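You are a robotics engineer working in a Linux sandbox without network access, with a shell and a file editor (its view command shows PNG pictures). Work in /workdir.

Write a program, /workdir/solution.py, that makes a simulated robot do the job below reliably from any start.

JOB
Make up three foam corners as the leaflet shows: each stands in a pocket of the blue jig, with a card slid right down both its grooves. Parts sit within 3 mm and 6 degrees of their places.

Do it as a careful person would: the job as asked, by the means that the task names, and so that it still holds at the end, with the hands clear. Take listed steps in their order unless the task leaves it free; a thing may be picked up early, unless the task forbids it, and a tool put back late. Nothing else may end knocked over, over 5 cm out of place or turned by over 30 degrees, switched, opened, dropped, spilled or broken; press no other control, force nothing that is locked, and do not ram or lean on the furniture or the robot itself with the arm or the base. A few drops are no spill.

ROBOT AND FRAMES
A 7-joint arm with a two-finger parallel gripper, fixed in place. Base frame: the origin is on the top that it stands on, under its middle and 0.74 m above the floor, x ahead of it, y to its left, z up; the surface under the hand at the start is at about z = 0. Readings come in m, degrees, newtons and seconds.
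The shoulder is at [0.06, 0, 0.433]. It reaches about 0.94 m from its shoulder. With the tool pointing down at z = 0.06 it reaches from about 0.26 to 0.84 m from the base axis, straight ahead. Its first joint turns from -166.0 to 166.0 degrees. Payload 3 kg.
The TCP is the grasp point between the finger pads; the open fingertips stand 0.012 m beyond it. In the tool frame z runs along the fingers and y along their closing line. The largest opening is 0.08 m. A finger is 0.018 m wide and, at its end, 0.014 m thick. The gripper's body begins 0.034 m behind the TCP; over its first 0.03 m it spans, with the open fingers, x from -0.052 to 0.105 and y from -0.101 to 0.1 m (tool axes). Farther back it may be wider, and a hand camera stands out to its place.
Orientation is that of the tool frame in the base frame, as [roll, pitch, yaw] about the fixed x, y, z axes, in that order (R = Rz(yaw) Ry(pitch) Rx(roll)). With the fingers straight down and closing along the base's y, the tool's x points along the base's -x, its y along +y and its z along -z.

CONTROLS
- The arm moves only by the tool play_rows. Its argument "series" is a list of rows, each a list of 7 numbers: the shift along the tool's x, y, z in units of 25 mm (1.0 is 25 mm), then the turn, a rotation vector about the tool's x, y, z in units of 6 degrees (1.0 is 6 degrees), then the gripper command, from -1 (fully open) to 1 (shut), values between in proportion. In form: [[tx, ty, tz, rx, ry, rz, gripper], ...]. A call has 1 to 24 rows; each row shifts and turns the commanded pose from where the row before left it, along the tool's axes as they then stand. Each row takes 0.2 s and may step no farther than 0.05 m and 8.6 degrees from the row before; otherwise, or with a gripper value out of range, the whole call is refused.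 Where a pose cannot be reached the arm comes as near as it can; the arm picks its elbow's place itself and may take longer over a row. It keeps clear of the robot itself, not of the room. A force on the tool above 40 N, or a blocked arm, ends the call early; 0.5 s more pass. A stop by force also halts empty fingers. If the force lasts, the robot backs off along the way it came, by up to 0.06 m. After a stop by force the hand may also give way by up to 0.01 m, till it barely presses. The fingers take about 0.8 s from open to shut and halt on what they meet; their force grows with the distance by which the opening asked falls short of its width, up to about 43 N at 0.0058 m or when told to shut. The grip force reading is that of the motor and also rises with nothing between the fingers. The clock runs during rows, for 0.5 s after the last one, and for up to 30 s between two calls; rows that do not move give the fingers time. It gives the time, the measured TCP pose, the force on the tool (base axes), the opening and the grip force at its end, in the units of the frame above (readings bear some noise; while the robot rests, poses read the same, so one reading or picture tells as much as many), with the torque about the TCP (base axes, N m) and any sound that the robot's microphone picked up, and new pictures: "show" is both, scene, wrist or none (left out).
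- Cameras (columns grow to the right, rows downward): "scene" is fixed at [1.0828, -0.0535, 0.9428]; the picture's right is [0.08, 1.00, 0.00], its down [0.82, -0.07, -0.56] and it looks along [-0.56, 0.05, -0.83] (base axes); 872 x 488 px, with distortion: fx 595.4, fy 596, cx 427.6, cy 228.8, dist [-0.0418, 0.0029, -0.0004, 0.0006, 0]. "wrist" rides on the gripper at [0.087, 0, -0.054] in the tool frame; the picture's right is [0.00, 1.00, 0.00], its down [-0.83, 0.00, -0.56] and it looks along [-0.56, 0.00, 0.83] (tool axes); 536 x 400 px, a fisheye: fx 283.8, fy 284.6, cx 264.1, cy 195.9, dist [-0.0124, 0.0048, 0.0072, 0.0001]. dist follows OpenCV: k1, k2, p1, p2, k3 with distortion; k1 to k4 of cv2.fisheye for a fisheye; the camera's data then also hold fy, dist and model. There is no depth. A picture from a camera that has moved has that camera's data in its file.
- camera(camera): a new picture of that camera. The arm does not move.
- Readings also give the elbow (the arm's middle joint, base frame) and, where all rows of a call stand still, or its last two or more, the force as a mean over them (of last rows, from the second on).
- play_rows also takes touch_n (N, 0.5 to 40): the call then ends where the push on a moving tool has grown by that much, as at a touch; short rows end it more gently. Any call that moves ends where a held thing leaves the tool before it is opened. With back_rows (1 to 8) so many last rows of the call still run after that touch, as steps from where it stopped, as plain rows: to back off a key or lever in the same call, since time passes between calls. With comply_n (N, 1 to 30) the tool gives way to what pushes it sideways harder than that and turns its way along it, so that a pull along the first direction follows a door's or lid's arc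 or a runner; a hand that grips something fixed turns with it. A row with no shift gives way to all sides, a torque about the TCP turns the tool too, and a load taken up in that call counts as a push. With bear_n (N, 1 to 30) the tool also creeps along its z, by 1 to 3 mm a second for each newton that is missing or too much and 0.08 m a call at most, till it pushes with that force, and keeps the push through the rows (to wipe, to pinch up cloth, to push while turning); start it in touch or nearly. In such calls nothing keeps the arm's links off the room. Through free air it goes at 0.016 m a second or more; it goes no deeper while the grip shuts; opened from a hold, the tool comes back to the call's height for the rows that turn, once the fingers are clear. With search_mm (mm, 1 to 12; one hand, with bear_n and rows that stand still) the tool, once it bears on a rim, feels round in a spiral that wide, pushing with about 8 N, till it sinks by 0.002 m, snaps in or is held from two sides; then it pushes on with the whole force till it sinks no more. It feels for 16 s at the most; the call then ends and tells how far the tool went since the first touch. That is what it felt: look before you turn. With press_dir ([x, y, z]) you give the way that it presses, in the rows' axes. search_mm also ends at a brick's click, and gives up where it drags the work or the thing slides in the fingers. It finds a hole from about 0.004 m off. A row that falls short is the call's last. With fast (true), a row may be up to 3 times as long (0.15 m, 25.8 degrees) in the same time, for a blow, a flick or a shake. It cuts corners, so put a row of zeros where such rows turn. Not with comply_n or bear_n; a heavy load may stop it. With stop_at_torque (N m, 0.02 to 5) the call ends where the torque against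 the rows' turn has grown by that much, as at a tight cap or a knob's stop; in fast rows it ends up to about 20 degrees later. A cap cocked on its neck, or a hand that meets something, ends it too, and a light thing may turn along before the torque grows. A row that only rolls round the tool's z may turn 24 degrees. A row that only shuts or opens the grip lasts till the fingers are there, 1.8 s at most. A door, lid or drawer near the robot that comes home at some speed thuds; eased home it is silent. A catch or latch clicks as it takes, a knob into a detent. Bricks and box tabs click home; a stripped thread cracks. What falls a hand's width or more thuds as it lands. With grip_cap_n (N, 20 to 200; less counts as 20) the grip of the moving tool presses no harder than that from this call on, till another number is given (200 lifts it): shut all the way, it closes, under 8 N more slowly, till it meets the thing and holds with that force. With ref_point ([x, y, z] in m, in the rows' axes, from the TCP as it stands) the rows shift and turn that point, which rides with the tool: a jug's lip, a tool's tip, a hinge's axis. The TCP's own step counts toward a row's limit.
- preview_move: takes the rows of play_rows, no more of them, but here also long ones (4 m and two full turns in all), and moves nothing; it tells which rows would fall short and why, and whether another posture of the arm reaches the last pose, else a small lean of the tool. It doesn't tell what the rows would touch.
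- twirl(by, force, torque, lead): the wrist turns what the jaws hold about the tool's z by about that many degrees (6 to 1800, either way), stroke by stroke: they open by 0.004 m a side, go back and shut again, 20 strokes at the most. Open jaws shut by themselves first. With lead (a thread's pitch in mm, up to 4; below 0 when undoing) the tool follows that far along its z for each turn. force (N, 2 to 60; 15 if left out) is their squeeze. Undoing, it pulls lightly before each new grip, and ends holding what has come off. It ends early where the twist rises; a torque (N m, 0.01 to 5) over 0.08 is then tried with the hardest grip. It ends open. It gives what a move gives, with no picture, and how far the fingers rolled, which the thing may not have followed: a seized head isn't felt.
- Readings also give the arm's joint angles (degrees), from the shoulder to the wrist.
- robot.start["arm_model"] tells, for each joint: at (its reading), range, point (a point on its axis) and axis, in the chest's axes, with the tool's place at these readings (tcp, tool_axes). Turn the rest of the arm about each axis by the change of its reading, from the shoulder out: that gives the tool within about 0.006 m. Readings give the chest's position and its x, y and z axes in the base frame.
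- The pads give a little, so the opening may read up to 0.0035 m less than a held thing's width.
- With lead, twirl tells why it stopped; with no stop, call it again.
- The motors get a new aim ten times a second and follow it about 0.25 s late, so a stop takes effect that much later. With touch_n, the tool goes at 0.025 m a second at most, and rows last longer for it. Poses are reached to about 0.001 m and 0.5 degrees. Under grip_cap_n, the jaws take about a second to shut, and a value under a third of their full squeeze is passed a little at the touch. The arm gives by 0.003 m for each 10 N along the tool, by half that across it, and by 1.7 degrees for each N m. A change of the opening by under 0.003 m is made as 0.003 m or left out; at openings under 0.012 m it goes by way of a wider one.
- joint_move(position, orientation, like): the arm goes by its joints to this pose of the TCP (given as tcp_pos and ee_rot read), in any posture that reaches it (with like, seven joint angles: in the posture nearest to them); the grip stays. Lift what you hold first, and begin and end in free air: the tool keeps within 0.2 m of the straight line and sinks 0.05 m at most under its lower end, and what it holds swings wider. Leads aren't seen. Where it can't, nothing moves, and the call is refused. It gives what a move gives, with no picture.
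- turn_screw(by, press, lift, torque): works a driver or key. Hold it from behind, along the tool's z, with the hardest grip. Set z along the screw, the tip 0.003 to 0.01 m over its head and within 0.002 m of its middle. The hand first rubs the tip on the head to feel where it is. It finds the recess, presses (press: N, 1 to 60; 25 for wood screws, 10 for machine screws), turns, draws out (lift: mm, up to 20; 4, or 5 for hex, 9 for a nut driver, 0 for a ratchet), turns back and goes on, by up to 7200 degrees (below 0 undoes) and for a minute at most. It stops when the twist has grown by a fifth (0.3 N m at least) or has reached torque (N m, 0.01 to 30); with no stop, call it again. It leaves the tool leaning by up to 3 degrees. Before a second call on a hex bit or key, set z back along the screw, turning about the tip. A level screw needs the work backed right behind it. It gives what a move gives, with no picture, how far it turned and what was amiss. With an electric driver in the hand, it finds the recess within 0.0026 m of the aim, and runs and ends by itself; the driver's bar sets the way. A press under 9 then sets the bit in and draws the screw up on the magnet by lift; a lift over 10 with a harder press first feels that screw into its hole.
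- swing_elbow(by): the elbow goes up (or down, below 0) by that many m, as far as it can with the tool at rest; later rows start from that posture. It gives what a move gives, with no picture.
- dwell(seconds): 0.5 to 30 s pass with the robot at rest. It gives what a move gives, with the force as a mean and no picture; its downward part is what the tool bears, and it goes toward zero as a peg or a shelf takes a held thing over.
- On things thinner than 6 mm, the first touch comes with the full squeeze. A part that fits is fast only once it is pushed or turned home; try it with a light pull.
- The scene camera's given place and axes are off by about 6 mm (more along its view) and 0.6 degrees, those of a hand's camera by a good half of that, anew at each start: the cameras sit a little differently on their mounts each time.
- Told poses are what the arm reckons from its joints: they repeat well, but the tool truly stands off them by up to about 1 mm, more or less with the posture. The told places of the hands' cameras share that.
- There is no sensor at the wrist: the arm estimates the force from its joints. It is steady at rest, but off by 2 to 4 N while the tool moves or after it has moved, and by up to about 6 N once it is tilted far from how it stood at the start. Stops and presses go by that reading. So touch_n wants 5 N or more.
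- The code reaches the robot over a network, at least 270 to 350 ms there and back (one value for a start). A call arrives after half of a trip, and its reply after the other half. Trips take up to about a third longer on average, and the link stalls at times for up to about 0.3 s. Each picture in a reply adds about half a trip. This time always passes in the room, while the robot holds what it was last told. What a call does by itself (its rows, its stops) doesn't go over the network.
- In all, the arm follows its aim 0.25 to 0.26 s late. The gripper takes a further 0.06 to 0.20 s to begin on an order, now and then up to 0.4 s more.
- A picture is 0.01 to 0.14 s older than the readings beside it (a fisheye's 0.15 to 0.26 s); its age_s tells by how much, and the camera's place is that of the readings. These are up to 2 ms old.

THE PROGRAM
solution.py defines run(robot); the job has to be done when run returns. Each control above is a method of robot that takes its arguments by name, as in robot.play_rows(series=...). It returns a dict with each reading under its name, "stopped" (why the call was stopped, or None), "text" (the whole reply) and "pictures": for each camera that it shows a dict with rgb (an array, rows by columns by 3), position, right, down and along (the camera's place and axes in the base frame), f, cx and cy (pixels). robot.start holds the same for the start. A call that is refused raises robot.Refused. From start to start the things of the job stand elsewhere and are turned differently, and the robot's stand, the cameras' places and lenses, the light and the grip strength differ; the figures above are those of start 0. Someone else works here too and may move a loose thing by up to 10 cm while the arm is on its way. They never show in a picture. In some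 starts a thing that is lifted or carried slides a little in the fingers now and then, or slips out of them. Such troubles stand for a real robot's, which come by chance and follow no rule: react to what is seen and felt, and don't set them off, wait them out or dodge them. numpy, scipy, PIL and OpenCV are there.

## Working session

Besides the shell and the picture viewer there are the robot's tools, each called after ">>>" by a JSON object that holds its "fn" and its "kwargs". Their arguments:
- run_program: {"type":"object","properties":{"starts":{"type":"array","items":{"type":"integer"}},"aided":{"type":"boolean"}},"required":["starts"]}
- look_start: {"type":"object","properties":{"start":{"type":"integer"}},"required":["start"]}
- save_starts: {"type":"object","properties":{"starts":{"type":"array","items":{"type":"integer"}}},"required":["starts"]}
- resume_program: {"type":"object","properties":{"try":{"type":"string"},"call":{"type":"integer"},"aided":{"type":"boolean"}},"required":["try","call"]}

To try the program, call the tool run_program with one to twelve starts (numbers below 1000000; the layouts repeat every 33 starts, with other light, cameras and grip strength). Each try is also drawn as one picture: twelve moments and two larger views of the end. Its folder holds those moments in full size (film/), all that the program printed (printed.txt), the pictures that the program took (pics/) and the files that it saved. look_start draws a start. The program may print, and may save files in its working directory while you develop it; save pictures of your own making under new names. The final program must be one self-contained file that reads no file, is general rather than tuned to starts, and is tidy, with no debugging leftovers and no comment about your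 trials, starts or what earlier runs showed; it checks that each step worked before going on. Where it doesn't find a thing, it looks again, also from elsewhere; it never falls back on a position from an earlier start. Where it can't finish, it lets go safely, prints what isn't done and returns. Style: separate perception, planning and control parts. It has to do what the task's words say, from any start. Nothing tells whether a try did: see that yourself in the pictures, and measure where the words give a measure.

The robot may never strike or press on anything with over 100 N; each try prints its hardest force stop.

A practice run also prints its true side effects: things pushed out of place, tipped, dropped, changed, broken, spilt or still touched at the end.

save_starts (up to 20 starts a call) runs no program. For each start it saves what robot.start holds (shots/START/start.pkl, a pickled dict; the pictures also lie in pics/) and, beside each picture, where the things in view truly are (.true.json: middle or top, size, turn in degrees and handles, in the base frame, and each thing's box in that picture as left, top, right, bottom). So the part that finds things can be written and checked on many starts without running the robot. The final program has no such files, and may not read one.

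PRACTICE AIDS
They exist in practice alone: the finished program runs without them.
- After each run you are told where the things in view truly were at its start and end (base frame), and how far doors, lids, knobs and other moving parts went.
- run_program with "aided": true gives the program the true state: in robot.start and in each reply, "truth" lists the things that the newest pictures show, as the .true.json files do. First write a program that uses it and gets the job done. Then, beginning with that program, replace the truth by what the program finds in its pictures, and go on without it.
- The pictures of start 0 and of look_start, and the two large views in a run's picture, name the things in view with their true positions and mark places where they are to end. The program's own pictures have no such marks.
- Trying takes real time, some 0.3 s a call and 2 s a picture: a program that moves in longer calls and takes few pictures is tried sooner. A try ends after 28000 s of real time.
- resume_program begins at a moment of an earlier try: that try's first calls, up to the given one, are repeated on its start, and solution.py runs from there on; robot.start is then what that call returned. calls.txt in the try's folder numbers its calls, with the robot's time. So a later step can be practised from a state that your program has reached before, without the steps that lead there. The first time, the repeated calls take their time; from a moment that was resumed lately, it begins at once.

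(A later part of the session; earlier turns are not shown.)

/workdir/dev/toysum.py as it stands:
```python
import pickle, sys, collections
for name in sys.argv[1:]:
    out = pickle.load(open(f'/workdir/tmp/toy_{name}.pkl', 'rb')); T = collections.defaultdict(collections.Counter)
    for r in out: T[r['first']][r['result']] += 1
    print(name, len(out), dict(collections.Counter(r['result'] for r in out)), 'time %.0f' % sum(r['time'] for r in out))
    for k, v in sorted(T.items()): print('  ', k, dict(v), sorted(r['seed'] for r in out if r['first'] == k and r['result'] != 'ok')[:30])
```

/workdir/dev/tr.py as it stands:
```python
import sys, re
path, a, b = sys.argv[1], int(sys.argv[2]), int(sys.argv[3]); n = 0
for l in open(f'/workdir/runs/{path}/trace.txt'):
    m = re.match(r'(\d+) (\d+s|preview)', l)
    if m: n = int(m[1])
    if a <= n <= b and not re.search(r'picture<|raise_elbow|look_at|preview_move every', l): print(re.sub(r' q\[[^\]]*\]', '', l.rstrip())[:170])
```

>>> {"fn": "run_program", "kwargs": {"starts": [1,5,8,12], "aided": true}}

```text
start 1: the program ran to its end; ended at 1837 s after 705 calls; force stops 1, the hardest at 40 N; side effects: none; picture: runs/070_start1/film.png
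truly, at the start (base frame, m): corner jig middle [0.388, 0.298, 0.015], turned -55.0 degrees; grooved foam corner middle [0.742, 0.226, 0.056], turned -177.0 degrees; kraft facing card middle [0.117, 0.344, 0.047], turned 180.0 degrees; kraft facing card middle [0.117, 0.285, 0.047], turned 180.0 degrees; grooved foam corner middle [0.616, 0.23, 0.056], turned -89.0 degrees; kraft facing card middle [0.117, 0.234, 0.047], turned 180.0 degrees; kraft facing card middle [0.033, 0.34, 0.047], turned 180.0 degrees; grooved foam corner middle [0.701, 0.424, 0.055], turned 18.0 degrees; kraft facing card middle [0.033, 0.285, 0.047], turned 180.0 degrees; kraft facing card middle [0.033, 0.23, 0.047], turned 180.0 degrees; card stand middle [0.075, 0.287, 0.012], turned 180.0 degrees
truly, at the end (base frame, m): corner jig middle [0.386, 0.297, 0.015], turned -54.0 degrees; grooved foam corner middle [0.385, 0.292, 0.064], turned -54.0 degrees; kraft facing card middle [0.418, 0.343, 0.001], turned -5.0 degrees; kraft facing card middle [0.296, 0.396, 0.073], turned 35.0 degrees; grooved foam corner middle [0.319, 0.384, 0.064], turned -54.0 degrees; kraft facing card middle [0.362, 0.306, 0.073], turned 36.0 degrees; kraft facing card middle [0.344, 0.389, 0.073], turned 126.0 degrees; grooved foam corner middle [0.45, 0.201, 0.064], turned -55.0 degrees; kraft facing card middle [0.41, 0.298, 0.073], turned 126.0 degrees; kraft facing card middle [0.476, 0.205, 0.073], turned 125.0 degrees; card stand middle [0.076, 0.288, 0.012], turned -180.0 degrees
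50 Done INJECTED 1 pocket 1
50 Setback DROP card [415. 286. 226.]
50 Setback: the held thing left the tool (injected).
59 Done card v3/18 0.86 [434. 272.  31.] t83 n7 
59 Done None 1s
67 Done scoop end o40 lean 31 slant 0 False w0.0
73 Done card v3/21 0.89 [423. 279.  27.] t76 n15 
73 Done None 0s
81 Done scoop end o40 lean 10 slant 0 False w0.0
88 Done card v3/24 0.88 [420. 283.  26.] t77 n14 
88 Done None 0s
98 Done scoop end o40 lean 11 slant 0 False w0.0
106 Done card v3/27 0.85 [418. 285.  26.] t102 n13 
106 Done None 0s
106 Done make_room False [ 76. 288.]
135 Done card v3/34 0.85 [418. 286.  25.] t78 n13 
135 Done make_room False [ 76. 288.]
135 Done None 1s
135 Done nudge0 L0 [386. 331.  23.] > [415. 290.] 0 1s
151 Done card v3/37 0.82 [449. 250.  31.] t90 n1 
151 Done nudge0 L0 [424. 210.  23.] > [453. 237.] 0 1s
166 Done card v3/40 0.92 [489. 296.   9.] t90 n19 
166 Done nudge0 L0 [524. 246.   9.] > [426. 385.] 0 1s
181 Done card v3/43 0.92 [398. 433.   1.] t90 n0 
181 Done None 3s
181 Done make_room False [ 76. 288.]
181 Done restock False
210 Done card v3/53 0.89 [398. 433.   1.] t90 n0 
210 Done None 3s
210 Done make_room False [ 76. 288.]
210 Done restock False
241 Done card v3/60 0.89 [398. 434.   1.] t90 n0 
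241 Done None 3s
241 Done make_room False [ 76. 328.]
241 Done restock False
302 Done card v3/74 0.89 [398. 433.   1.] t90 n1 
302 Done None 2s
302 Done make_room False [ 74. 327.]
302 Done restock False
333 Done card v3/81 0.83 [398. 434.   2.] t90 n4 
333 Done None 3s
333 Done make_room False [ 75. 383.]
333 Done restock False
393 Done card v3/95 0.89 [398. 433.   1.] t90 n1 
393 Done nudge0 L0 [446. 390.   9.] > [403. 451.] 0 3s
411 Done card v3/98 0.86 [356. 485.   1.] t90 n1 
420 Done scoop end o28 lean 45 slant 0 False w0.0
426 Done card v3/101 0.90 [368. 480.   1.] t90 n2 
426 Done None 7s
426 Done make_room False [ 75. 381.]
426 Done restock False
457 Done card v3/108 0.88 [368. 480.   1.] t90 n1 
457 Done None 8s
457 Done make_room False [ 75. 381.]
457 Done nudge0 L0 [340. 542.  12.] > [566. 230.] 0 17s
566 Done restock False
566 Setback: no card is left in the stand.
705 Not done: the corner in pocket 3 isn't made up.

start 5: the program ran to its end; ended at 1413 s after 591 calls; force stops 0; side effects: none; picture: runs/070_start5/film.png
truly, at the start (base frame, m): corner jig middle [0.464, 0.358, 0.015], turned 157.0 degrees; grooved foam corner middle [0.858, 0.275, 0.056], turned -176.0 degrees; kraft facing card middle [0.217, 0.394, 0.047], turned 180.0 degrees; kraft facing card middle [0.217, 0.335, 0.047], turned 180.0 degrees; grooved foam corner middle [0.732, 0.277, 0.056], turned -88.0 degrees; kraft facing card middle [0.217, 0.284, 0.047], turned 180.0 degrees; kraft facing card middle [0.133, 0.39, 0.047], turned 180.0 degrees; grooved foam corner middle [0.778, 0.49, 0.054], turned 44.0 degrees; kraft facing card middle [0.133, 0.335, 0.047], turned 180.0 degrees; kraft facing card middle [0.133, 0.28, 0.047], turned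 180.0 degrees; corner leaflet middle [0.489, 0.034, 0.133], turned -173.0 degrees
truly, at the end (base frame, m): corner jig middle [0.464, 0.358, 0.015], turned 157.0 degrees; grooved foam corner middle [0.461, 0.362, 0.064], turned 157.0 degrees; kraft facing card middle [0.548, 0.301, 0.073], turned 158.0 degrees; kraft facing card middle [0.443, 0.344, 0.073], turned 157.0 degrees; grooved foam corner middle [0.566, 0.319, 0.064], turned 158.0 degrees; kraft facing card middle [0.338, 0.387, 0.073], turned 157.0 degrees; kraft facing card middle [0.592, 0.32, 0.073], turned 68.0 degrees; grooved foam corner middle [0.357, 0.406, 0.064], turned 157.0 degrees; kraft facing card middle [0.487, 0.362, 0.073], turned 68.0 degrees; kraft facing card middle [0.383, 0.406, 0.073], turned 67.0 degrees; card stand middle [0.174, 0.338, 0.012], turned 180.0 degrees
57 Done INJECTED 1 pocket 2
57 Setback DROP card [319. 401. 225.]
57 Setback: the held thing left the tool (injected).
66 Done card v3/18 0.88 [352. 436.  27.] t104 n16 
66 Done nudge0 L0 [389. 383.  45.] > [318. 454.] 0 1s
78 Done card v3/21 0.86 [345. 455.  22.] t80 n14 
78 Done nudge0 L0 [394. 452.  23.] > [329. 479.] 0 1s
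93 Done card v3/24 0.90 [300. 477.   1.] t89 n1 
93 Done nudge0 L0 [274. 417.   9.] > [295. 468.] 0 4s
109 Done card v3/27 0.90 [317. 520.   0.] t90 n0 
109 Done nudge22 L0 [357. 505.   9.] > [263. 539.] 51 3s
129 Done card v3/30 0.88 [236. 517.   1.] t90 n3 
129 Done nudge22 L0 [198. 497.   9.] > [240. 515.] 11 2s
146 Done card v3/33 0.91 [267. 538.   1.] t89 n3 
154 Done scoop end o28 lean 46 slant 0 True w1.4
166 Done restock True
177 Done INJECTED 2 pocket 1
177 Setback DROP card [449. 339. 226.]
177 Setback: the held thing left the tool (injected).
188 Done card v3/39 0.47 [453. 357.  52.] t180 n90 []
192 Done card v4/40 0.58 [452. 354.  55.] t1 n89 []
195 Done card v5/41 0.70 [452. 354.  55.] t179 n89 []
203 Done scoop end o28 lean 1 slant 0 True w1.4
215 Done restock True
227 Done INJECTED 3 pocket 2
227 Setback DROP card [359. 373. 224.]
227 Setback: the held thing left the tool (injected).
237 Done card v3/47 0.90 [383. 460.  18.] t117 n27 
237 Done nudge0 L0 [372. 402.  39.] > [399. 455.] 0 1s
250 Done card v3/50 0.88 [392. 481.  10.] t103 n13 
250 Done nudge0 L0 [332. 452.  23.] > [379. 471.] 0 0s
263 Done card v3/53 0.87 [410. 490.   1.] t90 n1 
263 Done nudge22 L0 [449. 476.   9.] > [309. 528.] 0 9s
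281 Done card v3/56 0.86 [406. 492.   1.] t90 n0 
281 Done nudge22 L0 [366. 507.   9.] > [519. 501.] 87 12s
297 Done card v3/59 0.91 [517. 525.   1.] t90 n4 
297 Done nudge22 L0 [540. 561.  12.] > [526. 526.] 15 8s
309 Done card v3/62 0.91 [499. 504.   2.] t90 n4 
309 Done nudge22 L0 [537. 460.   9.] > [501. 502.] 0 7s
323 Done card v3/65 0.91 [500. 504.   1.] t89 n3 
323 Done nudge22 L0 [461. 548.   9.] > [481. 525.] 0 7s
339 Done card v3/68 0.91 [514. 487.   1.] t89 n2 
339 Done nudge22 L0 [552. 443.   9.] > [503. 500.] 0 9s
354 Done card v3/71 0.91 [470. 538.   1.] t90 n3 
362 Done scoop end o28 lean 45 slant 0 True w0.5
374 Done restock True
591 Done: three corners are made up.

start 8: the program ran to its end; ended at 2941 s after 1197 calls; force stops 4, the hardest at 40 N; side effects: none; picture: runs/070_start8/film.png
truly, at the start (base frame, m): corner jig middle [0.549, -0.054, 0.015], turned -134.0 degrees; grooved foam corner middle [0.759, -0.392, 0.056], turned 123.0 degrees; kraft facing card middle [0.438, 0.127, 0.047], turned 140.0 degrees; kraft facing card middle [0.401, 0.082, 0.047], turned 140.0 degrees; grooved foam corner middle [0.699, -0.282, 0.056], turned -149.0 degrees; kraft facing card middle [0.367, 0.043, 0.047], turned 140.0 degrees; kraft facing card middle [0.372, 0.178, 0.047], turned 140.0 degrees; grooved foam corner middle [0.882, -0.252, 0.057], turned -95.0 degrees; kraft facing card middle [0.337, 0.136, 0.047], turned 140.0 degrees; kraft facing card middle [0.301, 0.094, 0.047], turned 140.0 degrees; card stand middle [0.37, 0.11, 0.012], turned 140.0 degrees; corner leaflet middle [0.317, -0.32, 0.133], turned 127.0 degrees
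truly, at the end (base frame, m): corner jig middle [0.539, -0.057, 0.015], turned -131.0 degrees; grooved foam corner middle [0.608, 0.027, 0.064], turned -130.0 degrees; kraft facing card middle [0.468, -0.12, 0.073], turned 139.0 degrees; kraft facing card middle [0.546, -0.082, 0.073], turned 49.0 degrees; grooved foam corner middle [0.535, -0.058, 0.064], turned -131.0 degrees; kraft facing card middle [0.62, 0.003, 0.073], turned 50.0 degrees; kraft facing card middle [0.472, -0.168, 0.073], turned -130.0 degrees; grooved foam corner middle [0.461, -0.144, 0.064], turned -131.0 degrees; kraft facing card middle [0.542, -0.034, 0.073], turned 139.0 degrees; kraft facing card middle [0.616, 0.051, 0.073], turned 140.0 degrees; card stand middle [0.37, 0.111, 0.012], turned 139.0 degrees
9.] > [551. 103.] 0 1s
608 Done card v3/136 0.92 [571. 105.   8.] t90 n17 
608 Done nudge0 L0 [530.  60.   9.] > [557.  89.] 0 0s
623 Done card v3/139 0.92 [592. 133.   8.] t91 n18 
623 Done nudge0 L0 [620. 106.  23.] > [592. 133.] 0 0s
637 Done card v3/142 0.93 [592. 133.   8.] t89 n17 
637 Done nudge0 L0 [634. 177.  12.] > [607. 148.] 0 1s
650 Done card v3/145 0.81 [568. 108.   2.] t89 n2 
650 Done nudge22 L15 [530.  69.  11.] > [579. 119.] 0 3s
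664 Done card v3/148 0.90 [611. 154.   1.] t89 n2 
664 Done nudge0 L0 [646. 121.   9.] > [530. 231.] 0 3s
680 Done card v3/151 0.91 [501. 259.   1.] t91 n1 
689 Done scoop end o28 lean 51 slant 0 True w0.7
701 Done restock True
754 Done restock False
832 Done card v3/192 0.90 [ 566. -156.    8.] t90 n18 
832 Done nudge0 L0 [ 538. -213.    9.] > [ 590. -152.] 0 1s
849 Done card v3/195 0.87 [608. -97.   1.] t89 n1 
849 Done None 3s
849 Done make_room False [314. 282.]
876 Done card v3/202 0.74 [608. -98.   6.] t89 n14 [([608, -98, 1], 90)]
876 Done None 0s
876 Done make_room False [314. 282.]
901 Done card v3/209 0.76 [608. -98.   6.] t91 n15 [([608, -98, 1], 90)]
901 Done make_room False [314. 282.]
924 Done card v3/216 0.76 [608. -98.   6.] t89 n13 [([608, -98, 1], 90)]
924 Done None 3s
924 Done make_room False [314. 282.]
924 Done nudge0 L0 [650. -49.   9.] > [630. -84.] 0 5s
940 Done card v3/219 0.85 [ 592. -124.    2.] t90 n3 
940 Done nudge0 L0 [ 547. -167.    9.] > [ 586. -158.] 0 0s
955 Done card v3/222 0.84 [ 606. -105.    3.] t90 n7 
955 Done nudge0 L0 [ 561. -148.    9.] > [ 610. -137.] 0 0s
970 Done card v3/225 0.84 [ 609. -101.    3.] t90 n8 
970 Done None 3s
970 Done make_room False [314. 282.]
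970 Done nudge0 L0 [645. -52.   9.] > [ 570. -170.] 0 0s
984 Done card v3/228 0.91 [ 536. -214.    2.] t90 n4 
984 Done None 4s
984 Done make_room False [314. 282.]
984 Done nudge0 L15 [ 503. -264.   12.] > [ 523. -235.] 0 6s
999 Done card v3/231 0.89 [ 551. -191.    1.] t89 n2 
999 Done nudge0 L0 [ 508. -240.    9.] > [699. -22.] 0 6s
1015 Done card v3/234 0.91 [735.  21.   1.] t90 n2 
1015 Done nudge22 L0 [773.  65.  12.] > [741.  39.] 9 4s
1028 Done card v3/237 0.93 [716.  -5.   1.] t90 n3 
1028 Done nudge22 L0 [686. -54.   9.] > [727. -16.] 24 2s
1042 Done card v3/240 0.90 [731.  34.   1.] t90 n3 
1050 Done scoop end o28 lean 45 slant 0 True w0.7
1063 Done restock True
1069 Setback: the corner isn't where it was.
1077 Done foam v3/246 0.89 [ 710. -332.   56.] t0 n90 []
1197 Done: three corners are made up.

start 12: the program ran to its end; ended at 1042 s after 444 calls; force stops 0; side effects: fc card1 on the floor; picture: runs/070_start12/film.png
truly, at the start (base frame, m): corner jig middle [0.427, 0.342, 0.015], turned 104.0 degrees; grooved foam corner middle [0.893, 0.227, 0.056], turned -156.0 degrees; kraft facing card middle [0.217, 0.394, 0.047], turned 180.0 degrees; kraft facing card middle [0.217, 0.335, 0.047], turned 180.0 degrees; grooved foam corner middle [0.726, 0.312, 0.056], turned 69.0 degrees; kraft facing card middle [0.217, 0.284, 0.047], turned 180.0 degrees; kraft facing card middle [0.133, 0.39, 0.047], turned 180.0 degrees; grooved foam corner middle [0.816, 0.487, 0.053], turned 99.0 degrees; kraft facing card middle [0.133, 0.335, 0.047], turned 180.0 degrees; kraft facing card middle [0.133, 0.28, 0.047], turned 180.0 degrees; corner leaflet middle [0.457, 0.009, 0.133], turned -175.0 degrees
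truly, at the end (base frame, m): corner jig middle [0.427, 0.342, 0.015], turned 104.0 degrees; grooved foam corner middle [0.43, 0.346, 0.064], turned 104.0 degrees; kraft facing card middle [0.415, 0.695, -0.739], turned -97.0 degrees; kraft facing card middle [0.474, 0.216, 0.073], turned 14.0 degrees; grooved foam corner middle [0.457, 0.236, 0.064], turned 104.0 degrees; kraft facing card middle [0.446, 0.326, 0.073], turned 15.0 degrees; kraft facing card middle [0.431, 0.241, 0.073], turned 104.0 degrees; grooved foam corner middle [0.817, 0.487, 0.053], turned 99.0 degrees; kraft facing card middle [0.405, 0.35, 0.073], turned 104.0 degrees; kraft facing card middle [0.134, 0.323, 0.047], turned -179.0 degrees; corner board middle [0.794, 0.325, 0.003], turned -178.0 degrees
31 Setback DROP foam [538. 280. 147.]
31 Setback: stopped in row 7: the held thing left the tool; the commanded pose is now the measured one.
41 Done foam v3/12 0.83 [666. 374.  24.] t89 n49 
60 Done foam v3/15 0.85 [659. 383.  25.] t92 n49 
78 Done foam v3/18 0.86 [651. 385.  26.] t92 n50 
92 Done foam v3/21 0.91 [701. 314.  56.] t0 n90 [([817, 487, 53], 4)]
101 Setback DROP foam [656. 287. 148.]
101 Setback: stopped in row 4: the held thing left the tool; the commanded pose is now the measured one.
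110 Done foam v3/26 0.87 [658. 356.  55.] t5 n87 
114 Setback: the corner isn't where it was.
122 Done foam v3/30 0.82 [605. 425.  51.] t1 n90 [([817, 487, 53], 4)]
153 Setback: the card has slid in the fingers.
157 Setback DROP card [218. 394. 190.]
157 Setback: stopped in row 5: the held thing left the tool; the commanded pose is now the measured one.
169 Done card v3/41 0.72 [220. 392.  45.] t178 n88 []
169 Done restock True
183 Done INJECTED 2 pocket 2
183 Setback DROP card [385. 433. 224.]
183 Setback: the held thing left the tool (injected).
206 Done restock False
385 Setback: the card has slid in the fingers.
436 Setback: no loose corner can be gripped.
444 Not done: the corner in pocket 3 isn't made up.
```

```bash
cd /workdir; python3 dev/toysum.py k | head -20; python3 dev/tr.py 070_start12 395 444 | cut -c1-220 | head -150
```

```text
k 217 {'ok': 208, 'stuck': 5, 'pocket': 3, 'fell': 1} time 3654
   foam {'ok': 51} []
   foam+card {'ok': 8} []
   foam+jig {'ok': 56, 'pocket': 1} [308]
   foam+jig+card {'ok': 1} []
   foam+jig+stand {'ok': 3} []
   jig {'ok': 77, 'stuck': 5, 'pocket': 2, 'fell': 1} [42, 174, 184, 197, 333, 392, 417, 474]
   jig+stand {'ok': 10} []
   jig+stand+card {'ok': 2} []
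   VIEW 95 wrist
   VIEW 96 wrist
   stray None 3 [([415, 695, -739], 90)]
   VIEW 97 wrist
   stray None 4 [([415, 695, -739], 90)]
   VIEW 98 wrist
   stray None 5 [([415, 695, -739], 90)]
   VIEW 99 wrist
   stray None 6 [([415, 695, -739], 90)]
Done restock False
409 962s open<pick_card<face_wall n2 p[387.8 369.7 210. ] r[179.8, -4.3, -87.0] w22.3 F[-1.6, 1.2, -2.6]
410 966s move<travel<pick_card n12 p[218.3 324.5 189.4] r[-179.9, -0.1, 0.4] w22.3 F[-0.6, 2.6, -1.5]
   VIEW 100 wrist
   locate card stand (174.7 378.8 -0.2 y1.2 t0.0) merit 0.81 moved [-1.2 -0.5 -0.2] [ 0.  -0.   1.1]  err [-0.3  1.8 -0.2] 0.2
   locate card stand (174.7 378.8 -0.3 y1.2 t0.0) merit 0.82 moved [-1.2 -0.5 -0.3] [ 0.  -0.   1.1]  err [-0.3  1.8 -0.3] 0.2
412 968s move<pick_card<face_wall n2 p[217.7 324.7 114.5] r[-180.0, 0.0, 1.1] w22.3 F[-1.6, 1.3, -0.7]
413 971s feel<pick_card<face_wall n9 p[218.  325.4  79.3] r[-180.0, 0.0, 1.1] w22.3 F[-1.9, 0.7, -1.3]
414 972s pinch<take<pick_card n2 p[217.9 325.4  79.3] r[-180.0, 0.0, 1.1] w1.4 F[-1.9, 0.8, -1.4]
415 974s move<draw_card<pick_card n3 p[218.1 324.3 104.4] r[-180.0, 0.0, 1.0] w1.4 F[-2.0, 2.2, -0.5]
416 976s move<draw_card<pick_card n5 p[217.1 349.7 177.8] r[-180.0, 0.0, 1.1] w1.4 F[-1.9, 2.2, -2.4]
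417 981s move<travel<face_wall n24 p[418.4 331.4 224.4] r[179.8, -0.1, -145.3] w1.4 F[-1.9, 1.1, -0.5]
418 983s move<travel<face_wall n5 p[447.  329.5 214.2] r[-180.0, 0.2, -166.4] w1.4 F[-1.9, 1.2, -1.4]
419 984s move<line_up<face_wall n1 p[446.9 329.6 214.2] r[-180.0, 0.1, -166.4] w1.4 F[-2.1, 1.3, -1.4]
   VIEW 101 wrist
   held card moved [-1.4 -0.1 -0.6] [0. 0. 0.]  err [ 1.4  1.1 -0.4] -0.4
   locate grooved foam corner (430.8 347.0 13.9 y103.7 t0.2) merit 0.89 moved [ 0.2 -0.3  0.1] [-0.2  0.   0.2]  err [ 0.6  1.  -0.1] -0.3
421 987s move<line_up<face_wall n1 p[445.7 329.  195.4] r[-180.0, 0.1, -166.4] w1.4 F[-1.4, 1.0, -1.7]
   VIEW 102 wrist
   held card moved [-2.1 -0.1 -0.9] [0. 0. 0.]  err [ 1.7  0.6 -1.6] -0.4
   locate grooved foam corner (430.8 346.9 13.7 y103.7 t0.3) merit 0.93 moved [-0.1 -0.  -0.2] [-0.1 -0.  -0. ]  err [ 0.6  0.9 -0.3] -0.3
423 989s move<face_wall<advance n1 p[444.8 329.6 192.2] r[-180.0, 0.1, -166.4] w1.4 F[-1.2, 1.4, -2.1]
424 991s feel<face_wall<advance n5 p[445.1 329.8 183.5] r[-180.0, 0.1, -166.4] w1.4 F[-2.5, 1.4, -1.6]
425 992s move<face_wall<advance n1 p[445.9 327.  183.8] r[-180.0, 0.1, -166.4] w1.4 F[-2.4, 2.0, -2.2]
426 994s feel<face_wall<advance n9 p[445.7 327.2 171.3] r[180.0, 0.8, -166.4] w1.4 F[-2.1, -0.2, -1.6]
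427 997s feel<face_wall<advance n9 p[445.8 327.  129.2] r[179.7, 0.4, -166.4] w1.4 F[-1.8, 1.1, -0.9]
428 998s open<release<face_wall n2 p[445.8 327.  129.3] r[179.7, 0.4, -166.4] w10.4 F[-1.8, 1.7, -0.7]
429 1000s move<release<face_wall n3 p[445.9 327.3 174.7] r[179.7, 0.4, -166.3] w10.4 F[-1.6, 3.1, -1.0]
   VIEW 103 wrist
   locate corner jig (427.3 342.8 -0.5 y103.8 t0.0) merit 0.96 moved [-0.  -0.  -0.5] [ 0. -0. -0.]  err [ 0.3  0.8 -0.5] -0.2
   locate grooved foam corner (430.2 346.6 13.6 y103.6 t0.0) merit 0.81 moved [-0.2  0.7  0. ] [-0.  -0.  -0.1]  err [ 0.2  0.6 -0.4] -0.4
   locate grooved foam corner (430.2 346.6 13.6 y103.6 t0.0) merit 0.82 moved [-0.1  0.7  0. ] [-0.  -0.  -0.1]  err [ 0.2  0.6 -0.4] -0.4
   OFFSET 1 [-0.1 -0.6  0. ] [-0.  -0.  -0.2] {0: 1, 1: 1}
   VIEW 104 wrist
   find grooved foam corner (818.0 484.0 5.0 y98.9 t4.1) merit 0.93  err [0.5 0.5 1.9] -0.1 1.9s
   grasp None
Setback: no loose corner can be gripped.
   VIEW 105 wrist
   locate corner jig (427.3 342.8 -0.5 y103.8 t0.1) merit 0.96 moved [-0.  -0.  -0.5] [0.1 0.  0. ]  err [ 0.3  0.8 -0.5] -0.2
   locate grooved foam corner (457.7 237.0 13.6 y103.8 t0.1) merit 0.80 moved [ 0.3 -0.2  0. ] [-0.  -0.   0.2]  err [ 0.8  1.  -0.4] -0.2
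   locate grooved foam corner (457.7 237.0 13.6 y103.8 t0.1) merit 0.80 moved [ 0.3 -0.2  0. ] [-0.  -0.   0.2]  err [ 0.8  1.  -0.4] -0.2
   OFFSET 0 [-0.1 -1.1  0. ] [-0. -0. -0.] {1: 1, 0: 1}
   VIEW 106 wrist
   locate corner jig (427.1 342.8 -0.2 y103.8 t0.0) merit 0.95 moved [ 0.1  0.2 -0.2] [ 0.  0. -0.]  err [ 0.1  0.8 -0.2] -0.2
   locate grooved foam corner (430.0 346.6 13.9 y103.6 t0.0) merit 0.80 moved [0.  0.2 0.1] [-0. -0.  0.]  err [ 0.   0.6 -0.1] -0.4
   locate grooved foam corner (430.0 346.6 13.9 y103.6 t0.0) merit 0.80 moved [0.1 0.2 0.1] [-0. -0.  0.]  err [ 0.   0.6 -0.1] -0.4
   OFFSET 1 [-0.1 -0.6  0.1] [-0.  -0.  -0.2] {0: 1, 1: 1}
   VIEW 107 wrist
   find grooved foam corner (818.1 484.0 5.3 y98.9 t4.1) merit 0.87  err [0.5 0.5 2.1] -0.1 1.0s
   grasp None
Setback: no loose corner can be gripped.
Not done: the corner in pocket 3 isn't made up.
```

View /workdir/runs/070_start12/film.png

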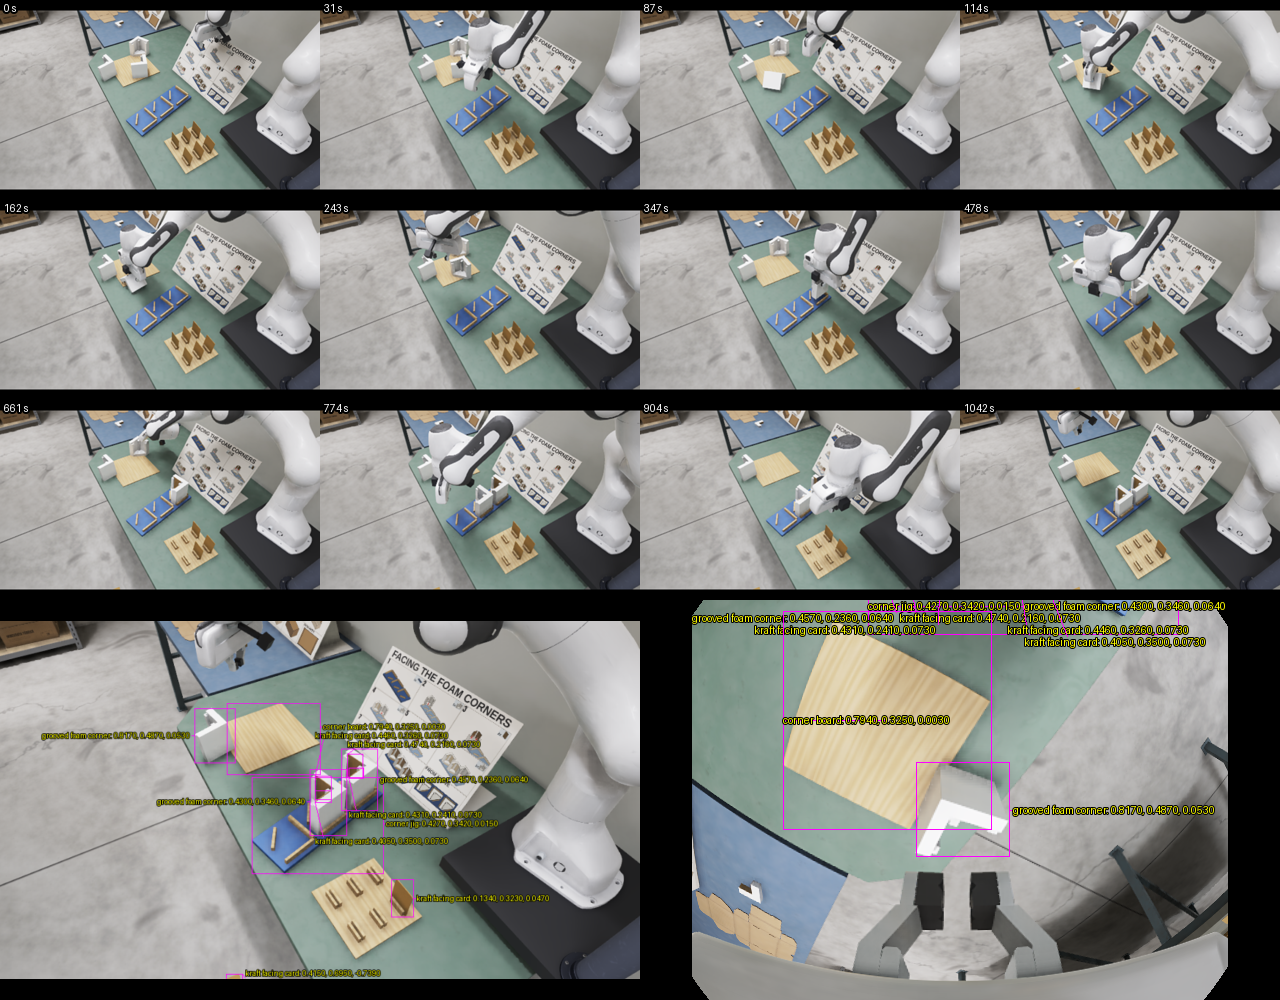

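```bash
cd /workdir && ls -d runs/*start12 runs/*start111 runs/*start144 runs/*start45 runs/*start78 2>/dev/null; for d in runs/*start12 runs/*start111 runs/*start144; do echo == $d; tail -2 $d/printed.txt | cut -c1-200; [ -f $d/trace.txt ] && grep -E "find grooved foam corner \(8[01]|tug_corner|grasp " $d/trace.txt | cut -c1-150 | tail -8; done
```

```text
runs/015_start12
runs/054_start12
runs/055_start111
runs/057_start12
runs/067_start144
runs/069_start12
runs/070_start12
== runs/015_start12
   find grooved foam corner (818.0 483.5 5.5 y99.2 t3.6) merit 0.87  err [ 1.3 -0.5  2.4] 0.2 0.9s
   grasp ((0, -1, np.float64(0.056), 0, 0), 'spare 74.9')
   grasp ((0, 1, np.float64(0.063), -25, 0), 'spare 7.2')
   find grooved foam corner (818.6 484.8 4.9 y100.3 t2.2) merit 0.93  err [ 2.1 -0.3  1.9] 1.3 1.1s
   grasp ((1, -1, np.float64(0.056), 0, 0), 'spare 9.5')
   find grooved foam corner (817.4 483.1 5.0 y98.5 t4.2) merit 0.91  err [ 0.8 -0.3  1.9] -0.5 1.3s
   grasp ((0, -1, np.float64(0.049), -25, -30), 'spare 3.8')
   grasp ((0, -1, np.float64(0.056), 0, 0), 'spare 70.8')
== runs/054_start12
483 Done foam v3/100 0.84 [800. 351.  51.] t90 n90 
597 Done: three corners are made up.
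   grasp (0, 3, 0, 'spare 74.6')
   grasp (0, 3, 0, 'spare 352.2')
   grasp (0, 28, 0, 'spare 8.0')
   find grooved foam corner (817.6 483.6 5.7 y99.1 t3.9) merit 0.91  err [ 0.8 -0.1  2.6] 0.1 1.5s
   grasp (1, 3, 0, 'spare 9.8')
   find grooved foam corner (817.3 483.4 4.9 y98.9 t4.0) merit 0.88  err [ 0.8 -0.2  1.8] -0.1 1.2s
   grasp (0, 106, -30, 'spare 3.7')
   grasp (0, 3, 0, 'spare 75.4')
== runs/057_start12
541 Done restock True
597 Done: three corners are made up.
   find grooved foam corner (817.9 481.4 4.7 y98.1 t4.0) merit 0.92  err [ 1.2 -2.2  1.6] -0.9 1.3s
   grasp (0, 3, 0, 'spare 75.8')
   grasp (0, 3, 0, 'spare 352.5')
   grasp (0, 28, 0, 'spare 8.2')
   find grooved foam corner (818.1 483.6 5.8 y99.0 t3.9) merit 0.91  err [ 1.1 -0.1  2.7] 0.0 1.2s
   grasp (1, 3, 0, 'spare 11.4')
   find grooved foam corner (817.4 483.4 5.1 y98.4 t4.2) merit 0.92  err [ 0.8 -0.   2. ] -0.6 1.1s
   grasp (0, 106, -30, 'spare 3.6')
== runs/069_start12
834 Setback: stopped in row 20: the force on the tool passed its limit at 40 N (the readings are from after the st
838 Not done: the corner in pocket 3 isn't made up; the card stand isn't back in its place.
   find grooved foam corner (817.9 483.1 4.9 y98.5 t3.8) merit 0.90  err [ 1.  -0.6  1.8] -0.5 1.2s
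   grasp (0, 3, 0, 'spare 168.3')
   grasp (0, 3, 0, 'spare 352.4')
   grasp (0, 35, 0, 'spare 14.2')
   grasp (1, 3, 0, 'spare 9.9')
   find grooved foam corner (817.1 483.0 4.8 y98.4 t4.1) merit 0.88  err [ 0.6 -0.5  1.7] -0.6 1.3s
   grasp (0, 106, -30, 'spare 3.9')
   grasp (1, 0, 0, 'spare 143.7')
== runs/070_start12
436 Setback: no loose corner can be gripped.
444 Not done: the corner in pocket 3 isn't made up.
   grasp (0, 3, 0, 'spare 136.8')
   grasp (0, 35, 0, 'spare 13.4')
   find grooved foam corner (818.7 484.3 5.8 y99.2 t3.9) merit 0.93  err [1.  0.6 2.7] 0.2 2.2s
   grasp (1, 3, 0, 'spare 8.8')
   find grooved foam corner (818.0 484.0 5.0 y98.9 t4.1) merit 0.93  err [0.5 0.5 1.9] -0.1 1.9s
   grasp None
   find grooved foam corner (818.1 484.0 5.3 y98.9 t4.1) merit 0.87  err [0.5 0.5 2.1] -0.1 1.0s
   grasp None
== runs/055_start111
305 Done: three corners are made up.
   find grooved foam corner (816.5 484.9 4.6 y98.6 t3.8) merit 0.96  5.0s
   grasp (0, 3, 0, 'spare 74.1')
   grasp (0, 35, 0, 'spare 13.9')
   find grooved foam corner (811.7 481.5 5.9 y127.9 t4.4) merit 0.50  0.9s
   grasp (1, 3, 0, 'spare 8.3')
   find grooved foam corner (816.3 484.2 4.1 y98.8 t4.2) merit 0.94  1.3s
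   grasp (0, 106, -30, 'spare 3.1')
   grasp (0, 3, 0, 'spare 67.2')
== runs/067_start144
Setback: stopped in row 6: the held thing left the tool; the commanded pose is now the measured one.
Done: three corners are made up.
```

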